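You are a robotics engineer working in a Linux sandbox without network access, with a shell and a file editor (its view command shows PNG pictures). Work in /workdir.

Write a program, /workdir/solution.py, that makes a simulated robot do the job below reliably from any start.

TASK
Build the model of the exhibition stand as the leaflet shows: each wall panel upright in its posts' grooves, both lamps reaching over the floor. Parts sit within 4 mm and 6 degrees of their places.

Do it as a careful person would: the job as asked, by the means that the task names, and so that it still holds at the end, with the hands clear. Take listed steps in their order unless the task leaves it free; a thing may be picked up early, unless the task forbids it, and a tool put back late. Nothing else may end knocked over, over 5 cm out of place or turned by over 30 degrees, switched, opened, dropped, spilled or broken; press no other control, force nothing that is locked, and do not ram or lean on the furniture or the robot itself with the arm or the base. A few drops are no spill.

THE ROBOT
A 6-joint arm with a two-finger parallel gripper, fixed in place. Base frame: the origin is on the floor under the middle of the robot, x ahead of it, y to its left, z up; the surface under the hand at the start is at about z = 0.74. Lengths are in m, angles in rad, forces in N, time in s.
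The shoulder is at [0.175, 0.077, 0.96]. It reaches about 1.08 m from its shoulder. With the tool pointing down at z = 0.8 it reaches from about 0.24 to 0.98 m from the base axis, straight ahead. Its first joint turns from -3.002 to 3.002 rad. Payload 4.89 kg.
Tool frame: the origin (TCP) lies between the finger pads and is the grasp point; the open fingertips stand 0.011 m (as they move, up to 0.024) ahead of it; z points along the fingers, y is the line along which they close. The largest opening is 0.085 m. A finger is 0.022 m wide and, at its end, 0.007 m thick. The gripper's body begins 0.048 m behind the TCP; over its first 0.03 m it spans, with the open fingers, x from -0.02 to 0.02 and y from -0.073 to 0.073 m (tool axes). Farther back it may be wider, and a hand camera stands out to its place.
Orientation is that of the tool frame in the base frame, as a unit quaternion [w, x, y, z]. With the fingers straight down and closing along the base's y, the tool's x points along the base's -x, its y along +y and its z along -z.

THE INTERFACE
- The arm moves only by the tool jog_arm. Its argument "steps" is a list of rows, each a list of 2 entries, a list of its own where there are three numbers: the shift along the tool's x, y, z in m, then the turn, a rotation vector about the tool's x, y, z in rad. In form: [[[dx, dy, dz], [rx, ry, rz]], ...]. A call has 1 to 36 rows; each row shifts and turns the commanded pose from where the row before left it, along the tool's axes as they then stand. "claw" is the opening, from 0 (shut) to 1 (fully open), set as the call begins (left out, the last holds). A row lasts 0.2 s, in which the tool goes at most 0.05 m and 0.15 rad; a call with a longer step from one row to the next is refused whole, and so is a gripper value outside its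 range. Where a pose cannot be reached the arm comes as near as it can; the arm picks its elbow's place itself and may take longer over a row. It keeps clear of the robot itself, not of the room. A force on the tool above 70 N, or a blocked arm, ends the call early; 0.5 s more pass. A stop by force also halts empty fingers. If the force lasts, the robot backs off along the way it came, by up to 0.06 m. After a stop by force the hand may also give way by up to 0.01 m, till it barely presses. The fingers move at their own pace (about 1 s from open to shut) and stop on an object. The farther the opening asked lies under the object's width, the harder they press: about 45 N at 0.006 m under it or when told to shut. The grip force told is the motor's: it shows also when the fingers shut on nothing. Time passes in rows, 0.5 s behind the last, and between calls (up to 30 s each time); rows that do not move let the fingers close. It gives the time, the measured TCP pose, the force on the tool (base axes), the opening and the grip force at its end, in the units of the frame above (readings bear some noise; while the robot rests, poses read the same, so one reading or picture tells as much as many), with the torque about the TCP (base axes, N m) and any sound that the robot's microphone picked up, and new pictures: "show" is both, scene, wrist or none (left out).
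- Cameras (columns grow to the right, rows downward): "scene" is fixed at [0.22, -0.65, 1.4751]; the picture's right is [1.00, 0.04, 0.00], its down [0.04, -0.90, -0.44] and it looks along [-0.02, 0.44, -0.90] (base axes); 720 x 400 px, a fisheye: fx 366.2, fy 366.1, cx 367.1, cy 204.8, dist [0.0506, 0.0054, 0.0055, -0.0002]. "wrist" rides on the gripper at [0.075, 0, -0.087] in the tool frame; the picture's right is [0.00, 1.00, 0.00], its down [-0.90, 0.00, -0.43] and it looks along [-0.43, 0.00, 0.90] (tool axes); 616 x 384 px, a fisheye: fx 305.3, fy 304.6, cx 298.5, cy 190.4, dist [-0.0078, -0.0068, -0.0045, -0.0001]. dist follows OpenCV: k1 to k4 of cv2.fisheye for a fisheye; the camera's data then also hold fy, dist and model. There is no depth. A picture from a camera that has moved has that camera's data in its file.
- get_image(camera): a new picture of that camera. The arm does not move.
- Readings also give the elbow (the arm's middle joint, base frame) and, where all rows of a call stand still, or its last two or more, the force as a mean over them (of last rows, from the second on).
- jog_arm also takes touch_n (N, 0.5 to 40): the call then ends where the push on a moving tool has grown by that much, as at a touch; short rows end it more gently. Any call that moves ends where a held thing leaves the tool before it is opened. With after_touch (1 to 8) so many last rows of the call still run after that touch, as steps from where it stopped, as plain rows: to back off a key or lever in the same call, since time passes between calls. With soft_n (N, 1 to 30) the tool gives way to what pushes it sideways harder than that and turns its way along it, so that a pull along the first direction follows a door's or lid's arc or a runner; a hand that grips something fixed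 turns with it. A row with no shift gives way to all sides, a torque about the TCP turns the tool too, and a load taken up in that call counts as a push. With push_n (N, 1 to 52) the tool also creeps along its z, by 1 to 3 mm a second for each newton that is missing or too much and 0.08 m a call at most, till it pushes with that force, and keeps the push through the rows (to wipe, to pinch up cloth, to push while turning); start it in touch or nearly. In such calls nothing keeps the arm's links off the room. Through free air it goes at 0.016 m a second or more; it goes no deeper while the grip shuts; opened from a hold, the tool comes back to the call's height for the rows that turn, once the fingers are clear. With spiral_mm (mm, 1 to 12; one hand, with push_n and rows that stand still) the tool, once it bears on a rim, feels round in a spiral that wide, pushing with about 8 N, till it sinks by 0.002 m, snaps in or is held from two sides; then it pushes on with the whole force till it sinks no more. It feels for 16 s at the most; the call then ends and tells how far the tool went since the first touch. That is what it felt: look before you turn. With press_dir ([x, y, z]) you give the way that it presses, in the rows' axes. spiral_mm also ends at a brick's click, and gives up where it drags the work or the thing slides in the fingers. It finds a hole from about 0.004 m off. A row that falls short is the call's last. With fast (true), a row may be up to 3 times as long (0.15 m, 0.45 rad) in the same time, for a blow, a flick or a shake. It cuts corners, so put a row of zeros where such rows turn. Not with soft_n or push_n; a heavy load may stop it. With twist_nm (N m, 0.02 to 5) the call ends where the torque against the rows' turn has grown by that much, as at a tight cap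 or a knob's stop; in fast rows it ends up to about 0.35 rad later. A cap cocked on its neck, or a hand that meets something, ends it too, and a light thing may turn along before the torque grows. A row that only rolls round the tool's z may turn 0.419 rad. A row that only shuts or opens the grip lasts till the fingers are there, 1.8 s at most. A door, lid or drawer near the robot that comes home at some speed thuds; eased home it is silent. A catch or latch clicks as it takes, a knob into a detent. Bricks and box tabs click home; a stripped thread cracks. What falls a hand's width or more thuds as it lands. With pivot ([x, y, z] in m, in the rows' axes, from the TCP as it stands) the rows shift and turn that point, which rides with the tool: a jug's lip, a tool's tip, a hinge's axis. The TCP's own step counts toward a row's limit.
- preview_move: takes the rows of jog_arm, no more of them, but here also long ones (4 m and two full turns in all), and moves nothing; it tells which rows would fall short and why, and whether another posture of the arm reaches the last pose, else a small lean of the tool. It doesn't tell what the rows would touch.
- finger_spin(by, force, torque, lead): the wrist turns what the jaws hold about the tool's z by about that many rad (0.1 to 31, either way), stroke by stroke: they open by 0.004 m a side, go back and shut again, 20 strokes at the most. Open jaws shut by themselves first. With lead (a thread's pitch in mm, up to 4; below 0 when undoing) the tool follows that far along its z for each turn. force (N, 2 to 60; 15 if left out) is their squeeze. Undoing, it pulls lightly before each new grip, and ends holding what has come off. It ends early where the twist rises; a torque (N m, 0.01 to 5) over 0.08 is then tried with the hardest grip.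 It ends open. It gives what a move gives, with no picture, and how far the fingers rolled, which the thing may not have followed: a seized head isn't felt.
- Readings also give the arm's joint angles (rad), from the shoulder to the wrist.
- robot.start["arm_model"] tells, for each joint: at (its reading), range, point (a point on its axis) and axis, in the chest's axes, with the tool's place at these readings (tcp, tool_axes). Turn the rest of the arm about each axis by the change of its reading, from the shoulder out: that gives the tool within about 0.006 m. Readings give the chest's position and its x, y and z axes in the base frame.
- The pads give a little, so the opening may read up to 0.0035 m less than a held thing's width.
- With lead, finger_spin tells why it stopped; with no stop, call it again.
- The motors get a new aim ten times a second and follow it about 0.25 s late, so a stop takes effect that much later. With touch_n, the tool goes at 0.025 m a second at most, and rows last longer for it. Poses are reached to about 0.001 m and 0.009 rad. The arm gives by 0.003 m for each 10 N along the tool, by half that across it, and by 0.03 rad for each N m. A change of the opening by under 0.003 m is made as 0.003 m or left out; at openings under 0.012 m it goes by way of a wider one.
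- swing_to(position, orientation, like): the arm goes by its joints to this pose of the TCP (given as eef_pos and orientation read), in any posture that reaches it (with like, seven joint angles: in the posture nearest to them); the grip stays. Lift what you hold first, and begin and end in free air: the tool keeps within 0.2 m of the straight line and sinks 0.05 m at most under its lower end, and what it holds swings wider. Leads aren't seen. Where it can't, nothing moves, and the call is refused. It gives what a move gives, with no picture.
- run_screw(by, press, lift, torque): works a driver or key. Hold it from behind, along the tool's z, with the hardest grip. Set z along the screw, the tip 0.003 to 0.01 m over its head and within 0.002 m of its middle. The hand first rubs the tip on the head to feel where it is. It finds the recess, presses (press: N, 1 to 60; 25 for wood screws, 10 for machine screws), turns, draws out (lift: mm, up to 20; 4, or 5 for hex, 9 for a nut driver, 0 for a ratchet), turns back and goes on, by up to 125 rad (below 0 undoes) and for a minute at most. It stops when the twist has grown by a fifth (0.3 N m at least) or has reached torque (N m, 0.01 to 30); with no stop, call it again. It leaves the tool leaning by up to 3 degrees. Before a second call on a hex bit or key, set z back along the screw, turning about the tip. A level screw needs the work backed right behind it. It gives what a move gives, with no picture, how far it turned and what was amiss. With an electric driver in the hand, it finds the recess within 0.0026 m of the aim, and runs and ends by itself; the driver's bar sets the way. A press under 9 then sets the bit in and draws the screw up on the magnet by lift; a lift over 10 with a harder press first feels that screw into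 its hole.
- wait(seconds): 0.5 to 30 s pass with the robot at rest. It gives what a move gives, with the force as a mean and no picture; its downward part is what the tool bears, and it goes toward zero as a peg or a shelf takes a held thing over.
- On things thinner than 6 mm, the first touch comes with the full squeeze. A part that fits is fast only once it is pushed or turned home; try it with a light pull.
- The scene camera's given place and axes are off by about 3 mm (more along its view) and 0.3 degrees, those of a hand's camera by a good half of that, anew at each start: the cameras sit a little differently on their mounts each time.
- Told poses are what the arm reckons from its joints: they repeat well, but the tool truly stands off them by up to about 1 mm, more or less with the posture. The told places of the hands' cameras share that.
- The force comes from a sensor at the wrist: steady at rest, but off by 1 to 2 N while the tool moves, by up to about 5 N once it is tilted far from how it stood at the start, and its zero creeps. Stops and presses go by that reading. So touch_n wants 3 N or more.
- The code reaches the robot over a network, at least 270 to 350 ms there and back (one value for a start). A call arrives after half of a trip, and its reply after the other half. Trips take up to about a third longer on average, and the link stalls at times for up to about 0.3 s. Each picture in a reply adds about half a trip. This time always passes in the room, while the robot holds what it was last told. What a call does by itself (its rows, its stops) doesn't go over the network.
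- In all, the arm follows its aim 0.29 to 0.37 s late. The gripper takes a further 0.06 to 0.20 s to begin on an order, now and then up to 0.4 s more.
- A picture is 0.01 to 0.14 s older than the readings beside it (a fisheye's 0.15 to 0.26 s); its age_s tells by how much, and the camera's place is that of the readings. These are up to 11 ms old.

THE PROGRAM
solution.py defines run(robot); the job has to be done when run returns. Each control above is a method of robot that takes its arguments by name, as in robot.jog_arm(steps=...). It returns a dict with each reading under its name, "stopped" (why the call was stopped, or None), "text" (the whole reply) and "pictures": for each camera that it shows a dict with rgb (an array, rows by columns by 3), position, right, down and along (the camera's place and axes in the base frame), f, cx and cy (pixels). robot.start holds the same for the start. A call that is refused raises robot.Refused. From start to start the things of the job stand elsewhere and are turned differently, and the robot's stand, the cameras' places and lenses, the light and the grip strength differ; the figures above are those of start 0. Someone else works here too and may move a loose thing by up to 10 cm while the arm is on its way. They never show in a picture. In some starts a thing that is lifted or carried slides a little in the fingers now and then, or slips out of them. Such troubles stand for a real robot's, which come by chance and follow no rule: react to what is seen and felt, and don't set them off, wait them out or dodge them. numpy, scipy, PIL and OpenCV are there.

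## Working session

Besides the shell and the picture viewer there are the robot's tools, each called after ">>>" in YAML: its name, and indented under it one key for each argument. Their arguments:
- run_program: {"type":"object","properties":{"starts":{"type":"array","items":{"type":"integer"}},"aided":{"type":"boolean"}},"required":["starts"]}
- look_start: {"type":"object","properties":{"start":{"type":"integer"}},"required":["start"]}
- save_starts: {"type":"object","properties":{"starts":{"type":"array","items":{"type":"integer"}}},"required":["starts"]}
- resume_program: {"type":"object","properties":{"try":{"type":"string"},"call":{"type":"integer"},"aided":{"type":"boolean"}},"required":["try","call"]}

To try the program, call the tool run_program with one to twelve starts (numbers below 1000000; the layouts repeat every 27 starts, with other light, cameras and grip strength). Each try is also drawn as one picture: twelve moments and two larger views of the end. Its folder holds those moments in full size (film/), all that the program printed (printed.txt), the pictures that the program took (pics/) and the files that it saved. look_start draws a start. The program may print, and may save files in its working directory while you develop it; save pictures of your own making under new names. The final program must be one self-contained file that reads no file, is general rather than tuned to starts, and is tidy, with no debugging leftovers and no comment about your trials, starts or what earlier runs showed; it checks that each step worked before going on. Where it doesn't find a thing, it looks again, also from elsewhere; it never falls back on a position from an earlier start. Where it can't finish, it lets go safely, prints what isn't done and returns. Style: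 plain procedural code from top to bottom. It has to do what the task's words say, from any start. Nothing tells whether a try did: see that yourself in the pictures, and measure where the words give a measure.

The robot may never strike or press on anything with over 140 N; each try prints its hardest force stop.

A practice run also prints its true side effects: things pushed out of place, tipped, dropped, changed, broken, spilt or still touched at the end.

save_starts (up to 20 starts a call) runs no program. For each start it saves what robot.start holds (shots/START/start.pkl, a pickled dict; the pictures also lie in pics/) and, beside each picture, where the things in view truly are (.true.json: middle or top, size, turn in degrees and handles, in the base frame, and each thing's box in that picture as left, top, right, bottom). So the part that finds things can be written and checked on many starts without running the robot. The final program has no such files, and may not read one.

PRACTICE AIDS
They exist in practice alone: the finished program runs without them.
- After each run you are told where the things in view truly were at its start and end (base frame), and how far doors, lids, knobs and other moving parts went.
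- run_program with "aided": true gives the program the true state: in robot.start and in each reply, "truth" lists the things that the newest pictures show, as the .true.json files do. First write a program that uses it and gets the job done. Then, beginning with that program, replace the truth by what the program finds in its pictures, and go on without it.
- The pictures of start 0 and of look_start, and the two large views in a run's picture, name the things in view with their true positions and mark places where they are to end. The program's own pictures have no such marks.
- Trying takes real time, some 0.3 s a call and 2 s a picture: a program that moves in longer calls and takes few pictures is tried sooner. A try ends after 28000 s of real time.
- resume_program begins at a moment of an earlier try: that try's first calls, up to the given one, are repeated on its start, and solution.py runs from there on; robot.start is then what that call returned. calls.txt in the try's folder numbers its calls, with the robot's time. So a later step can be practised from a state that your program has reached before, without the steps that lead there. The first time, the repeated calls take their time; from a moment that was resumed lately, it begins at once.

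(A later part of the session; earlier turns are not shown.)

View /workdir/dev/m1.png

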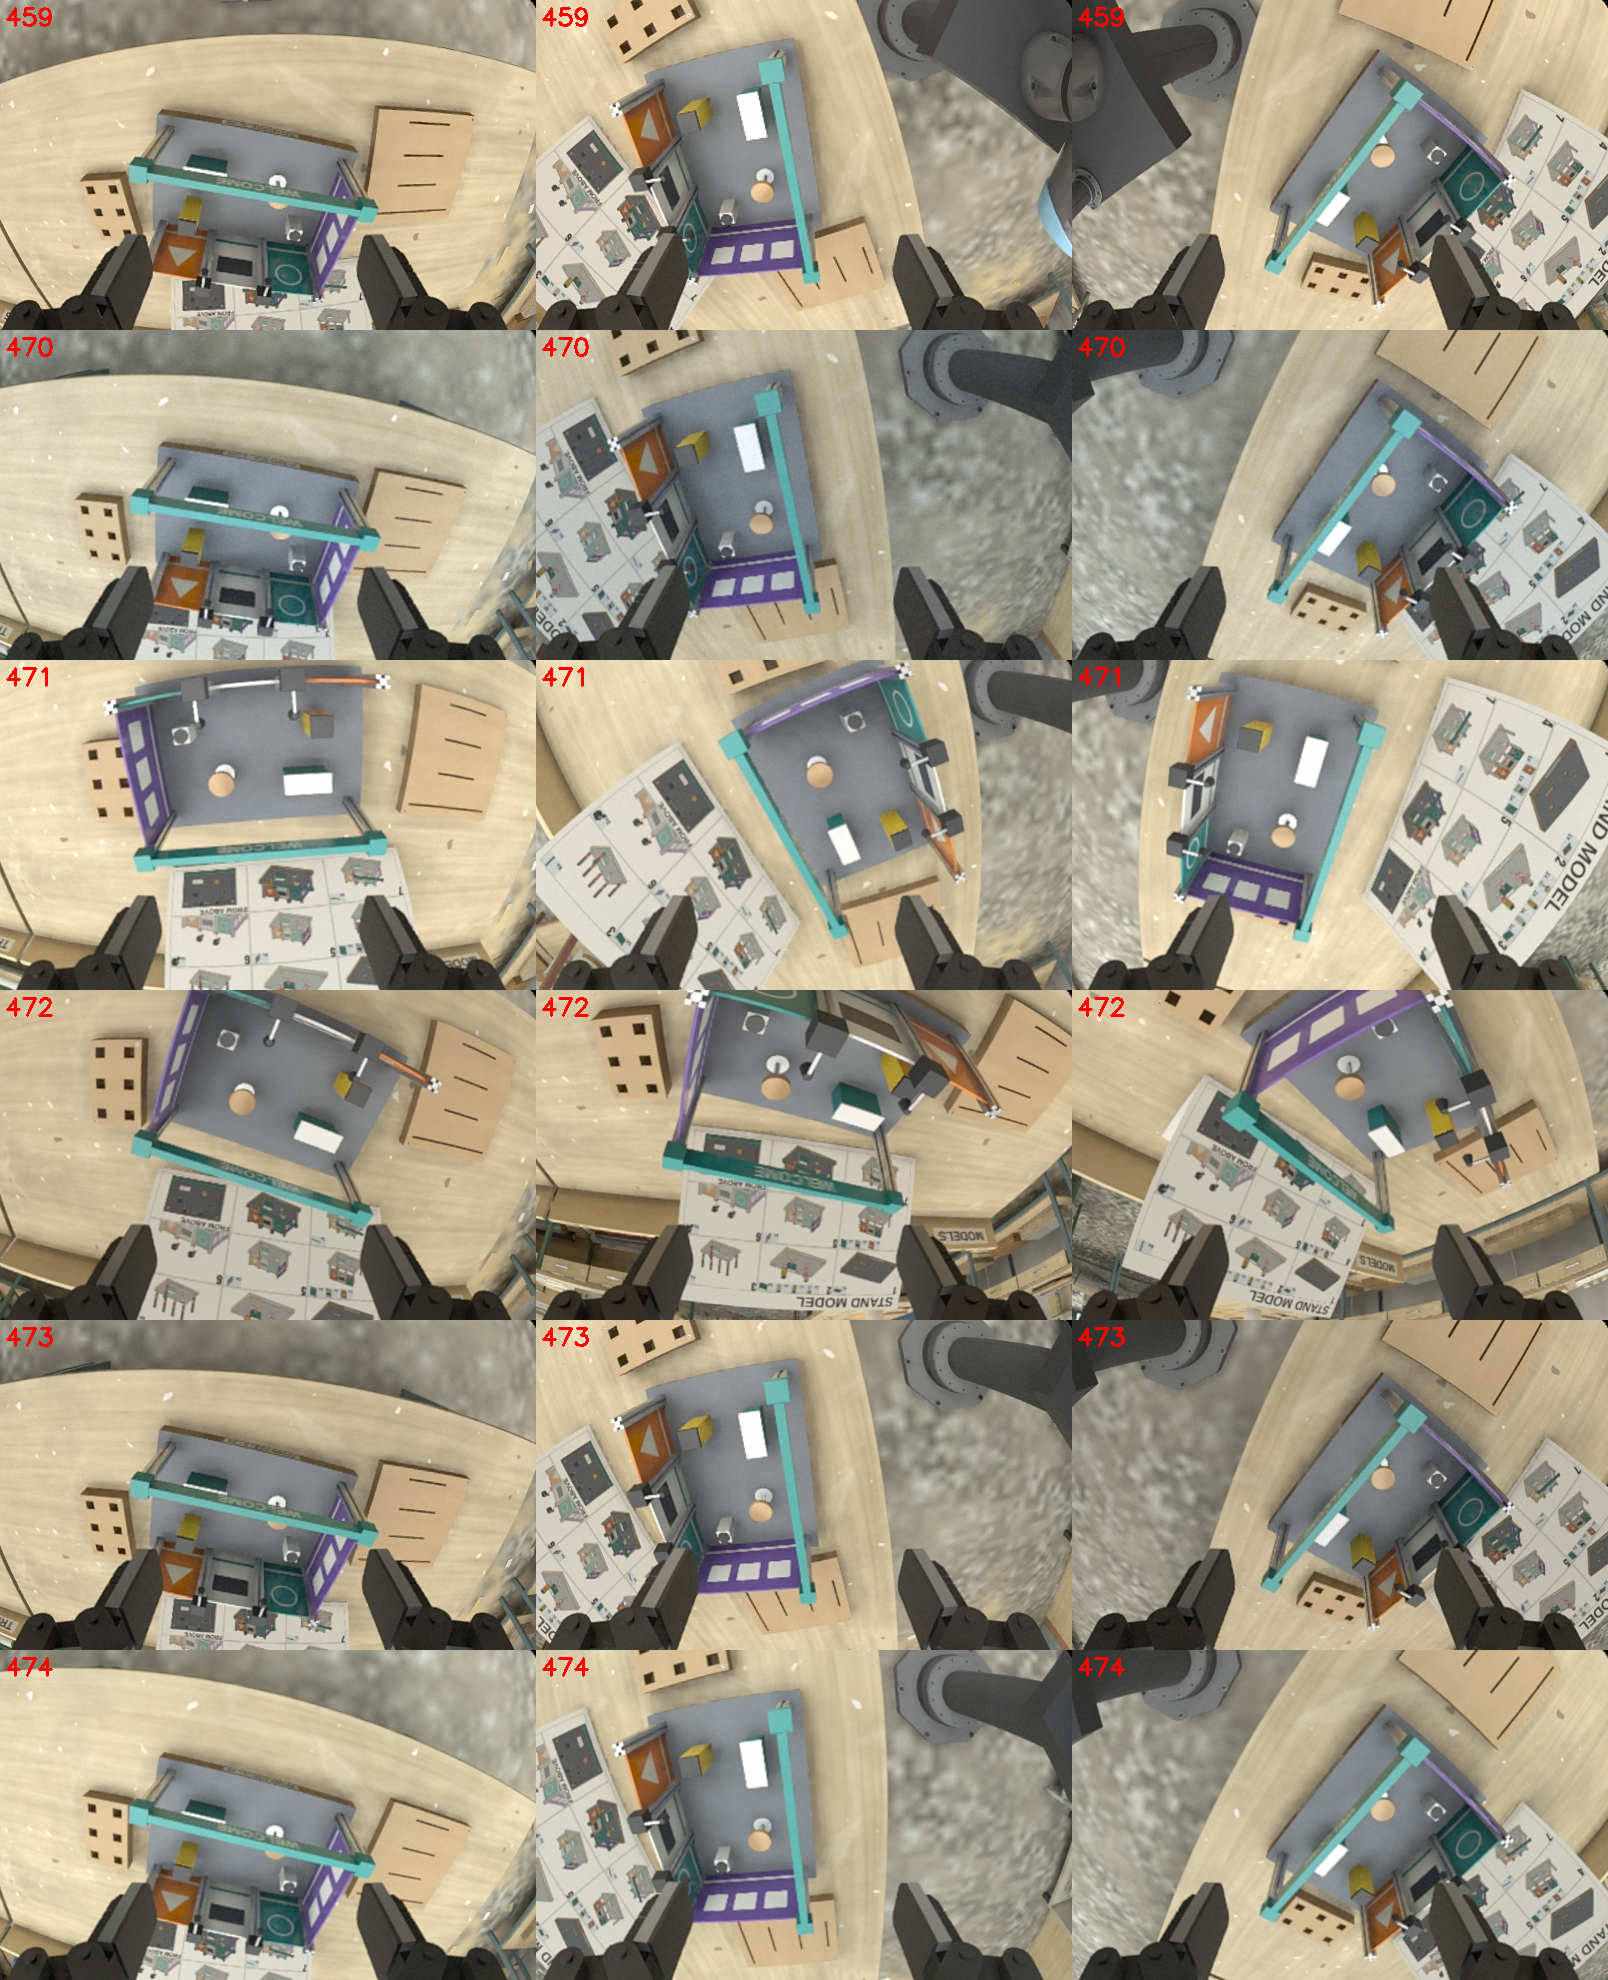

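View /workdir/dev/m2.png

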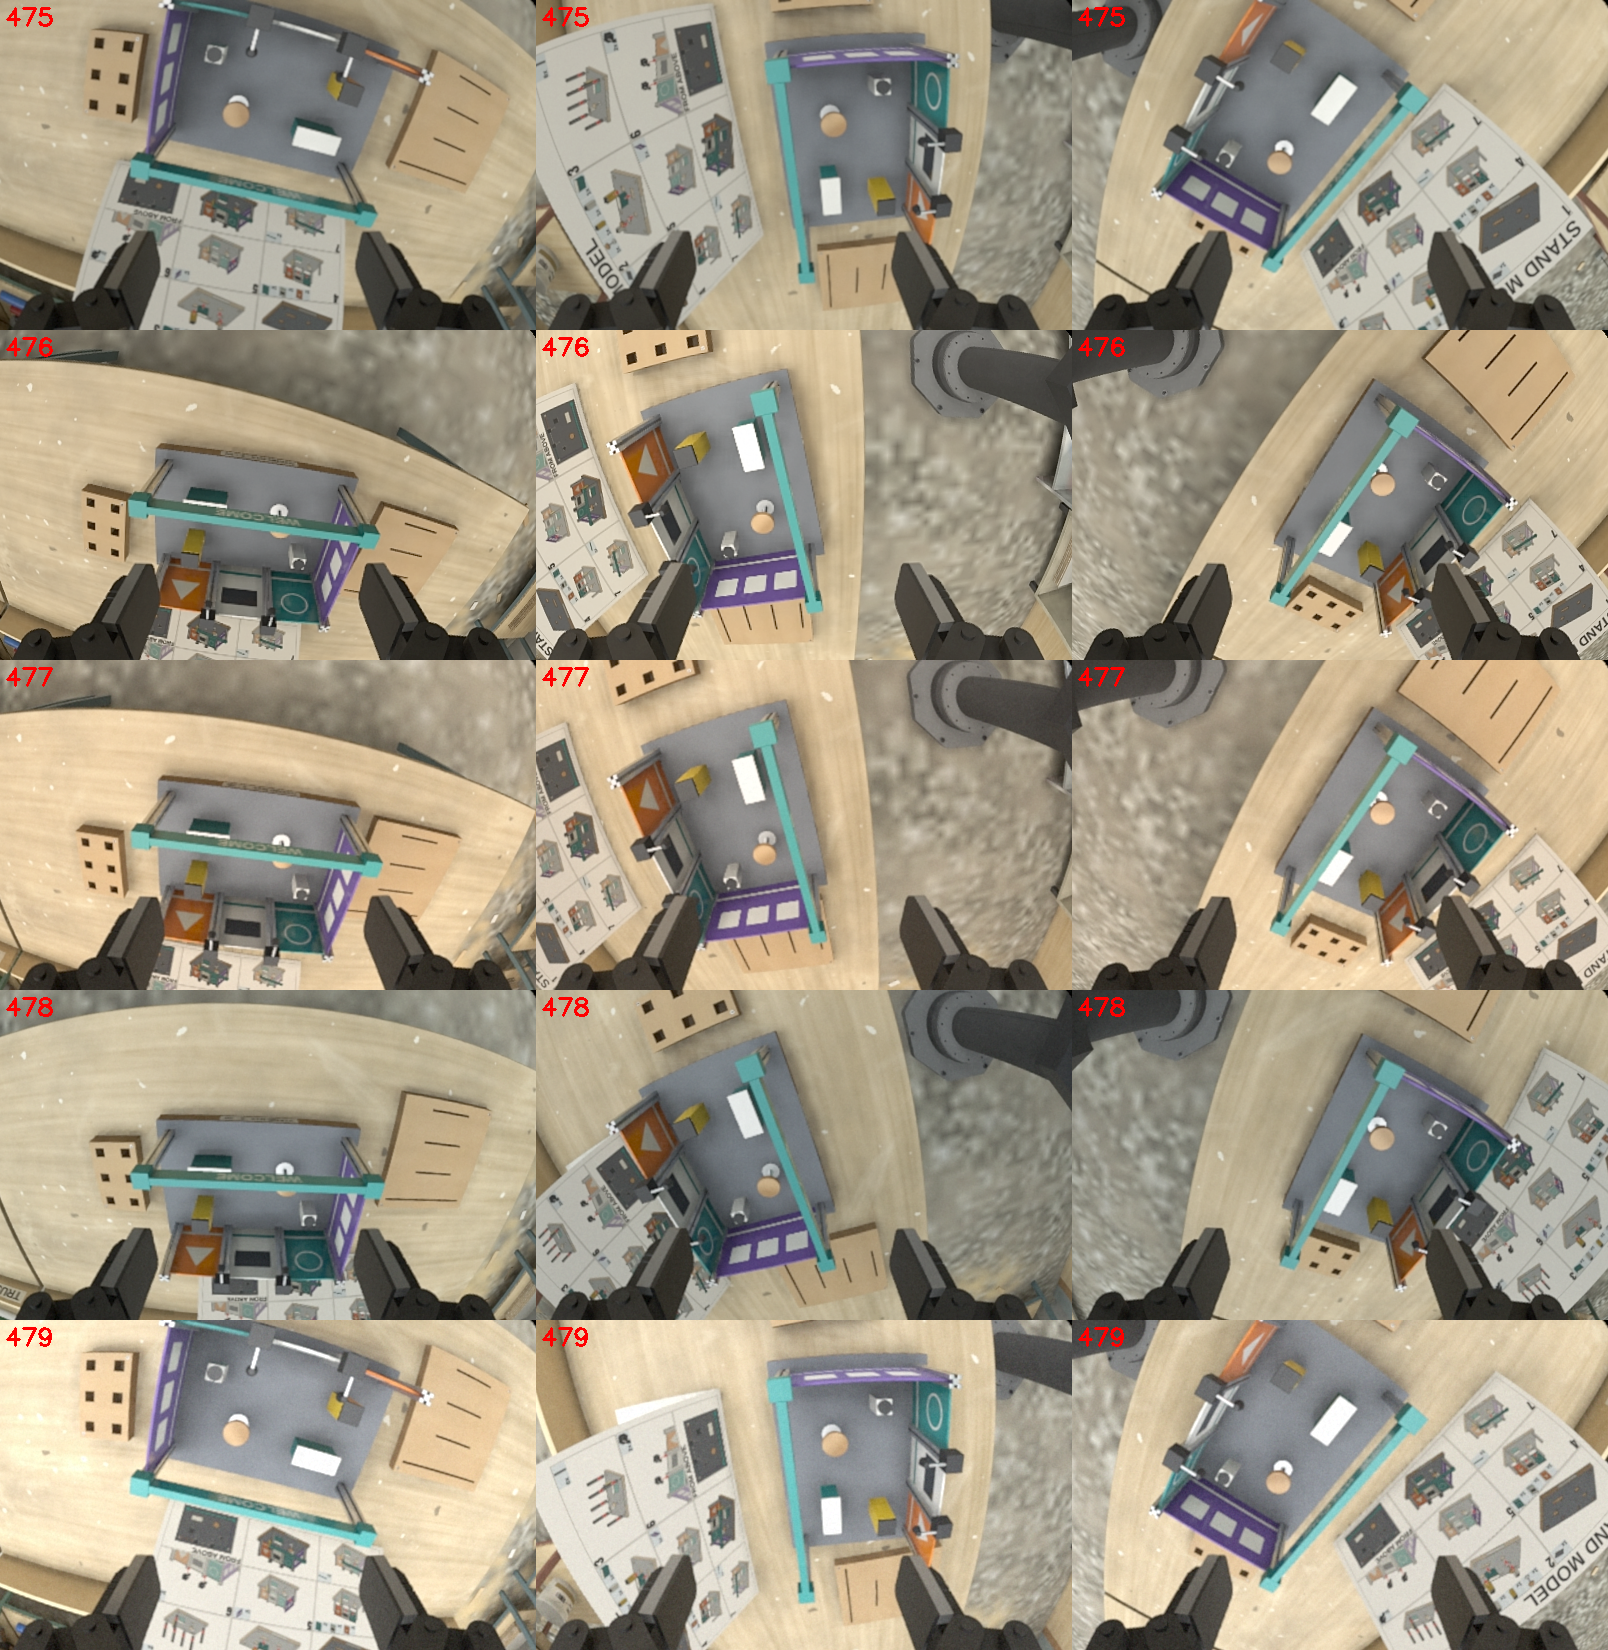

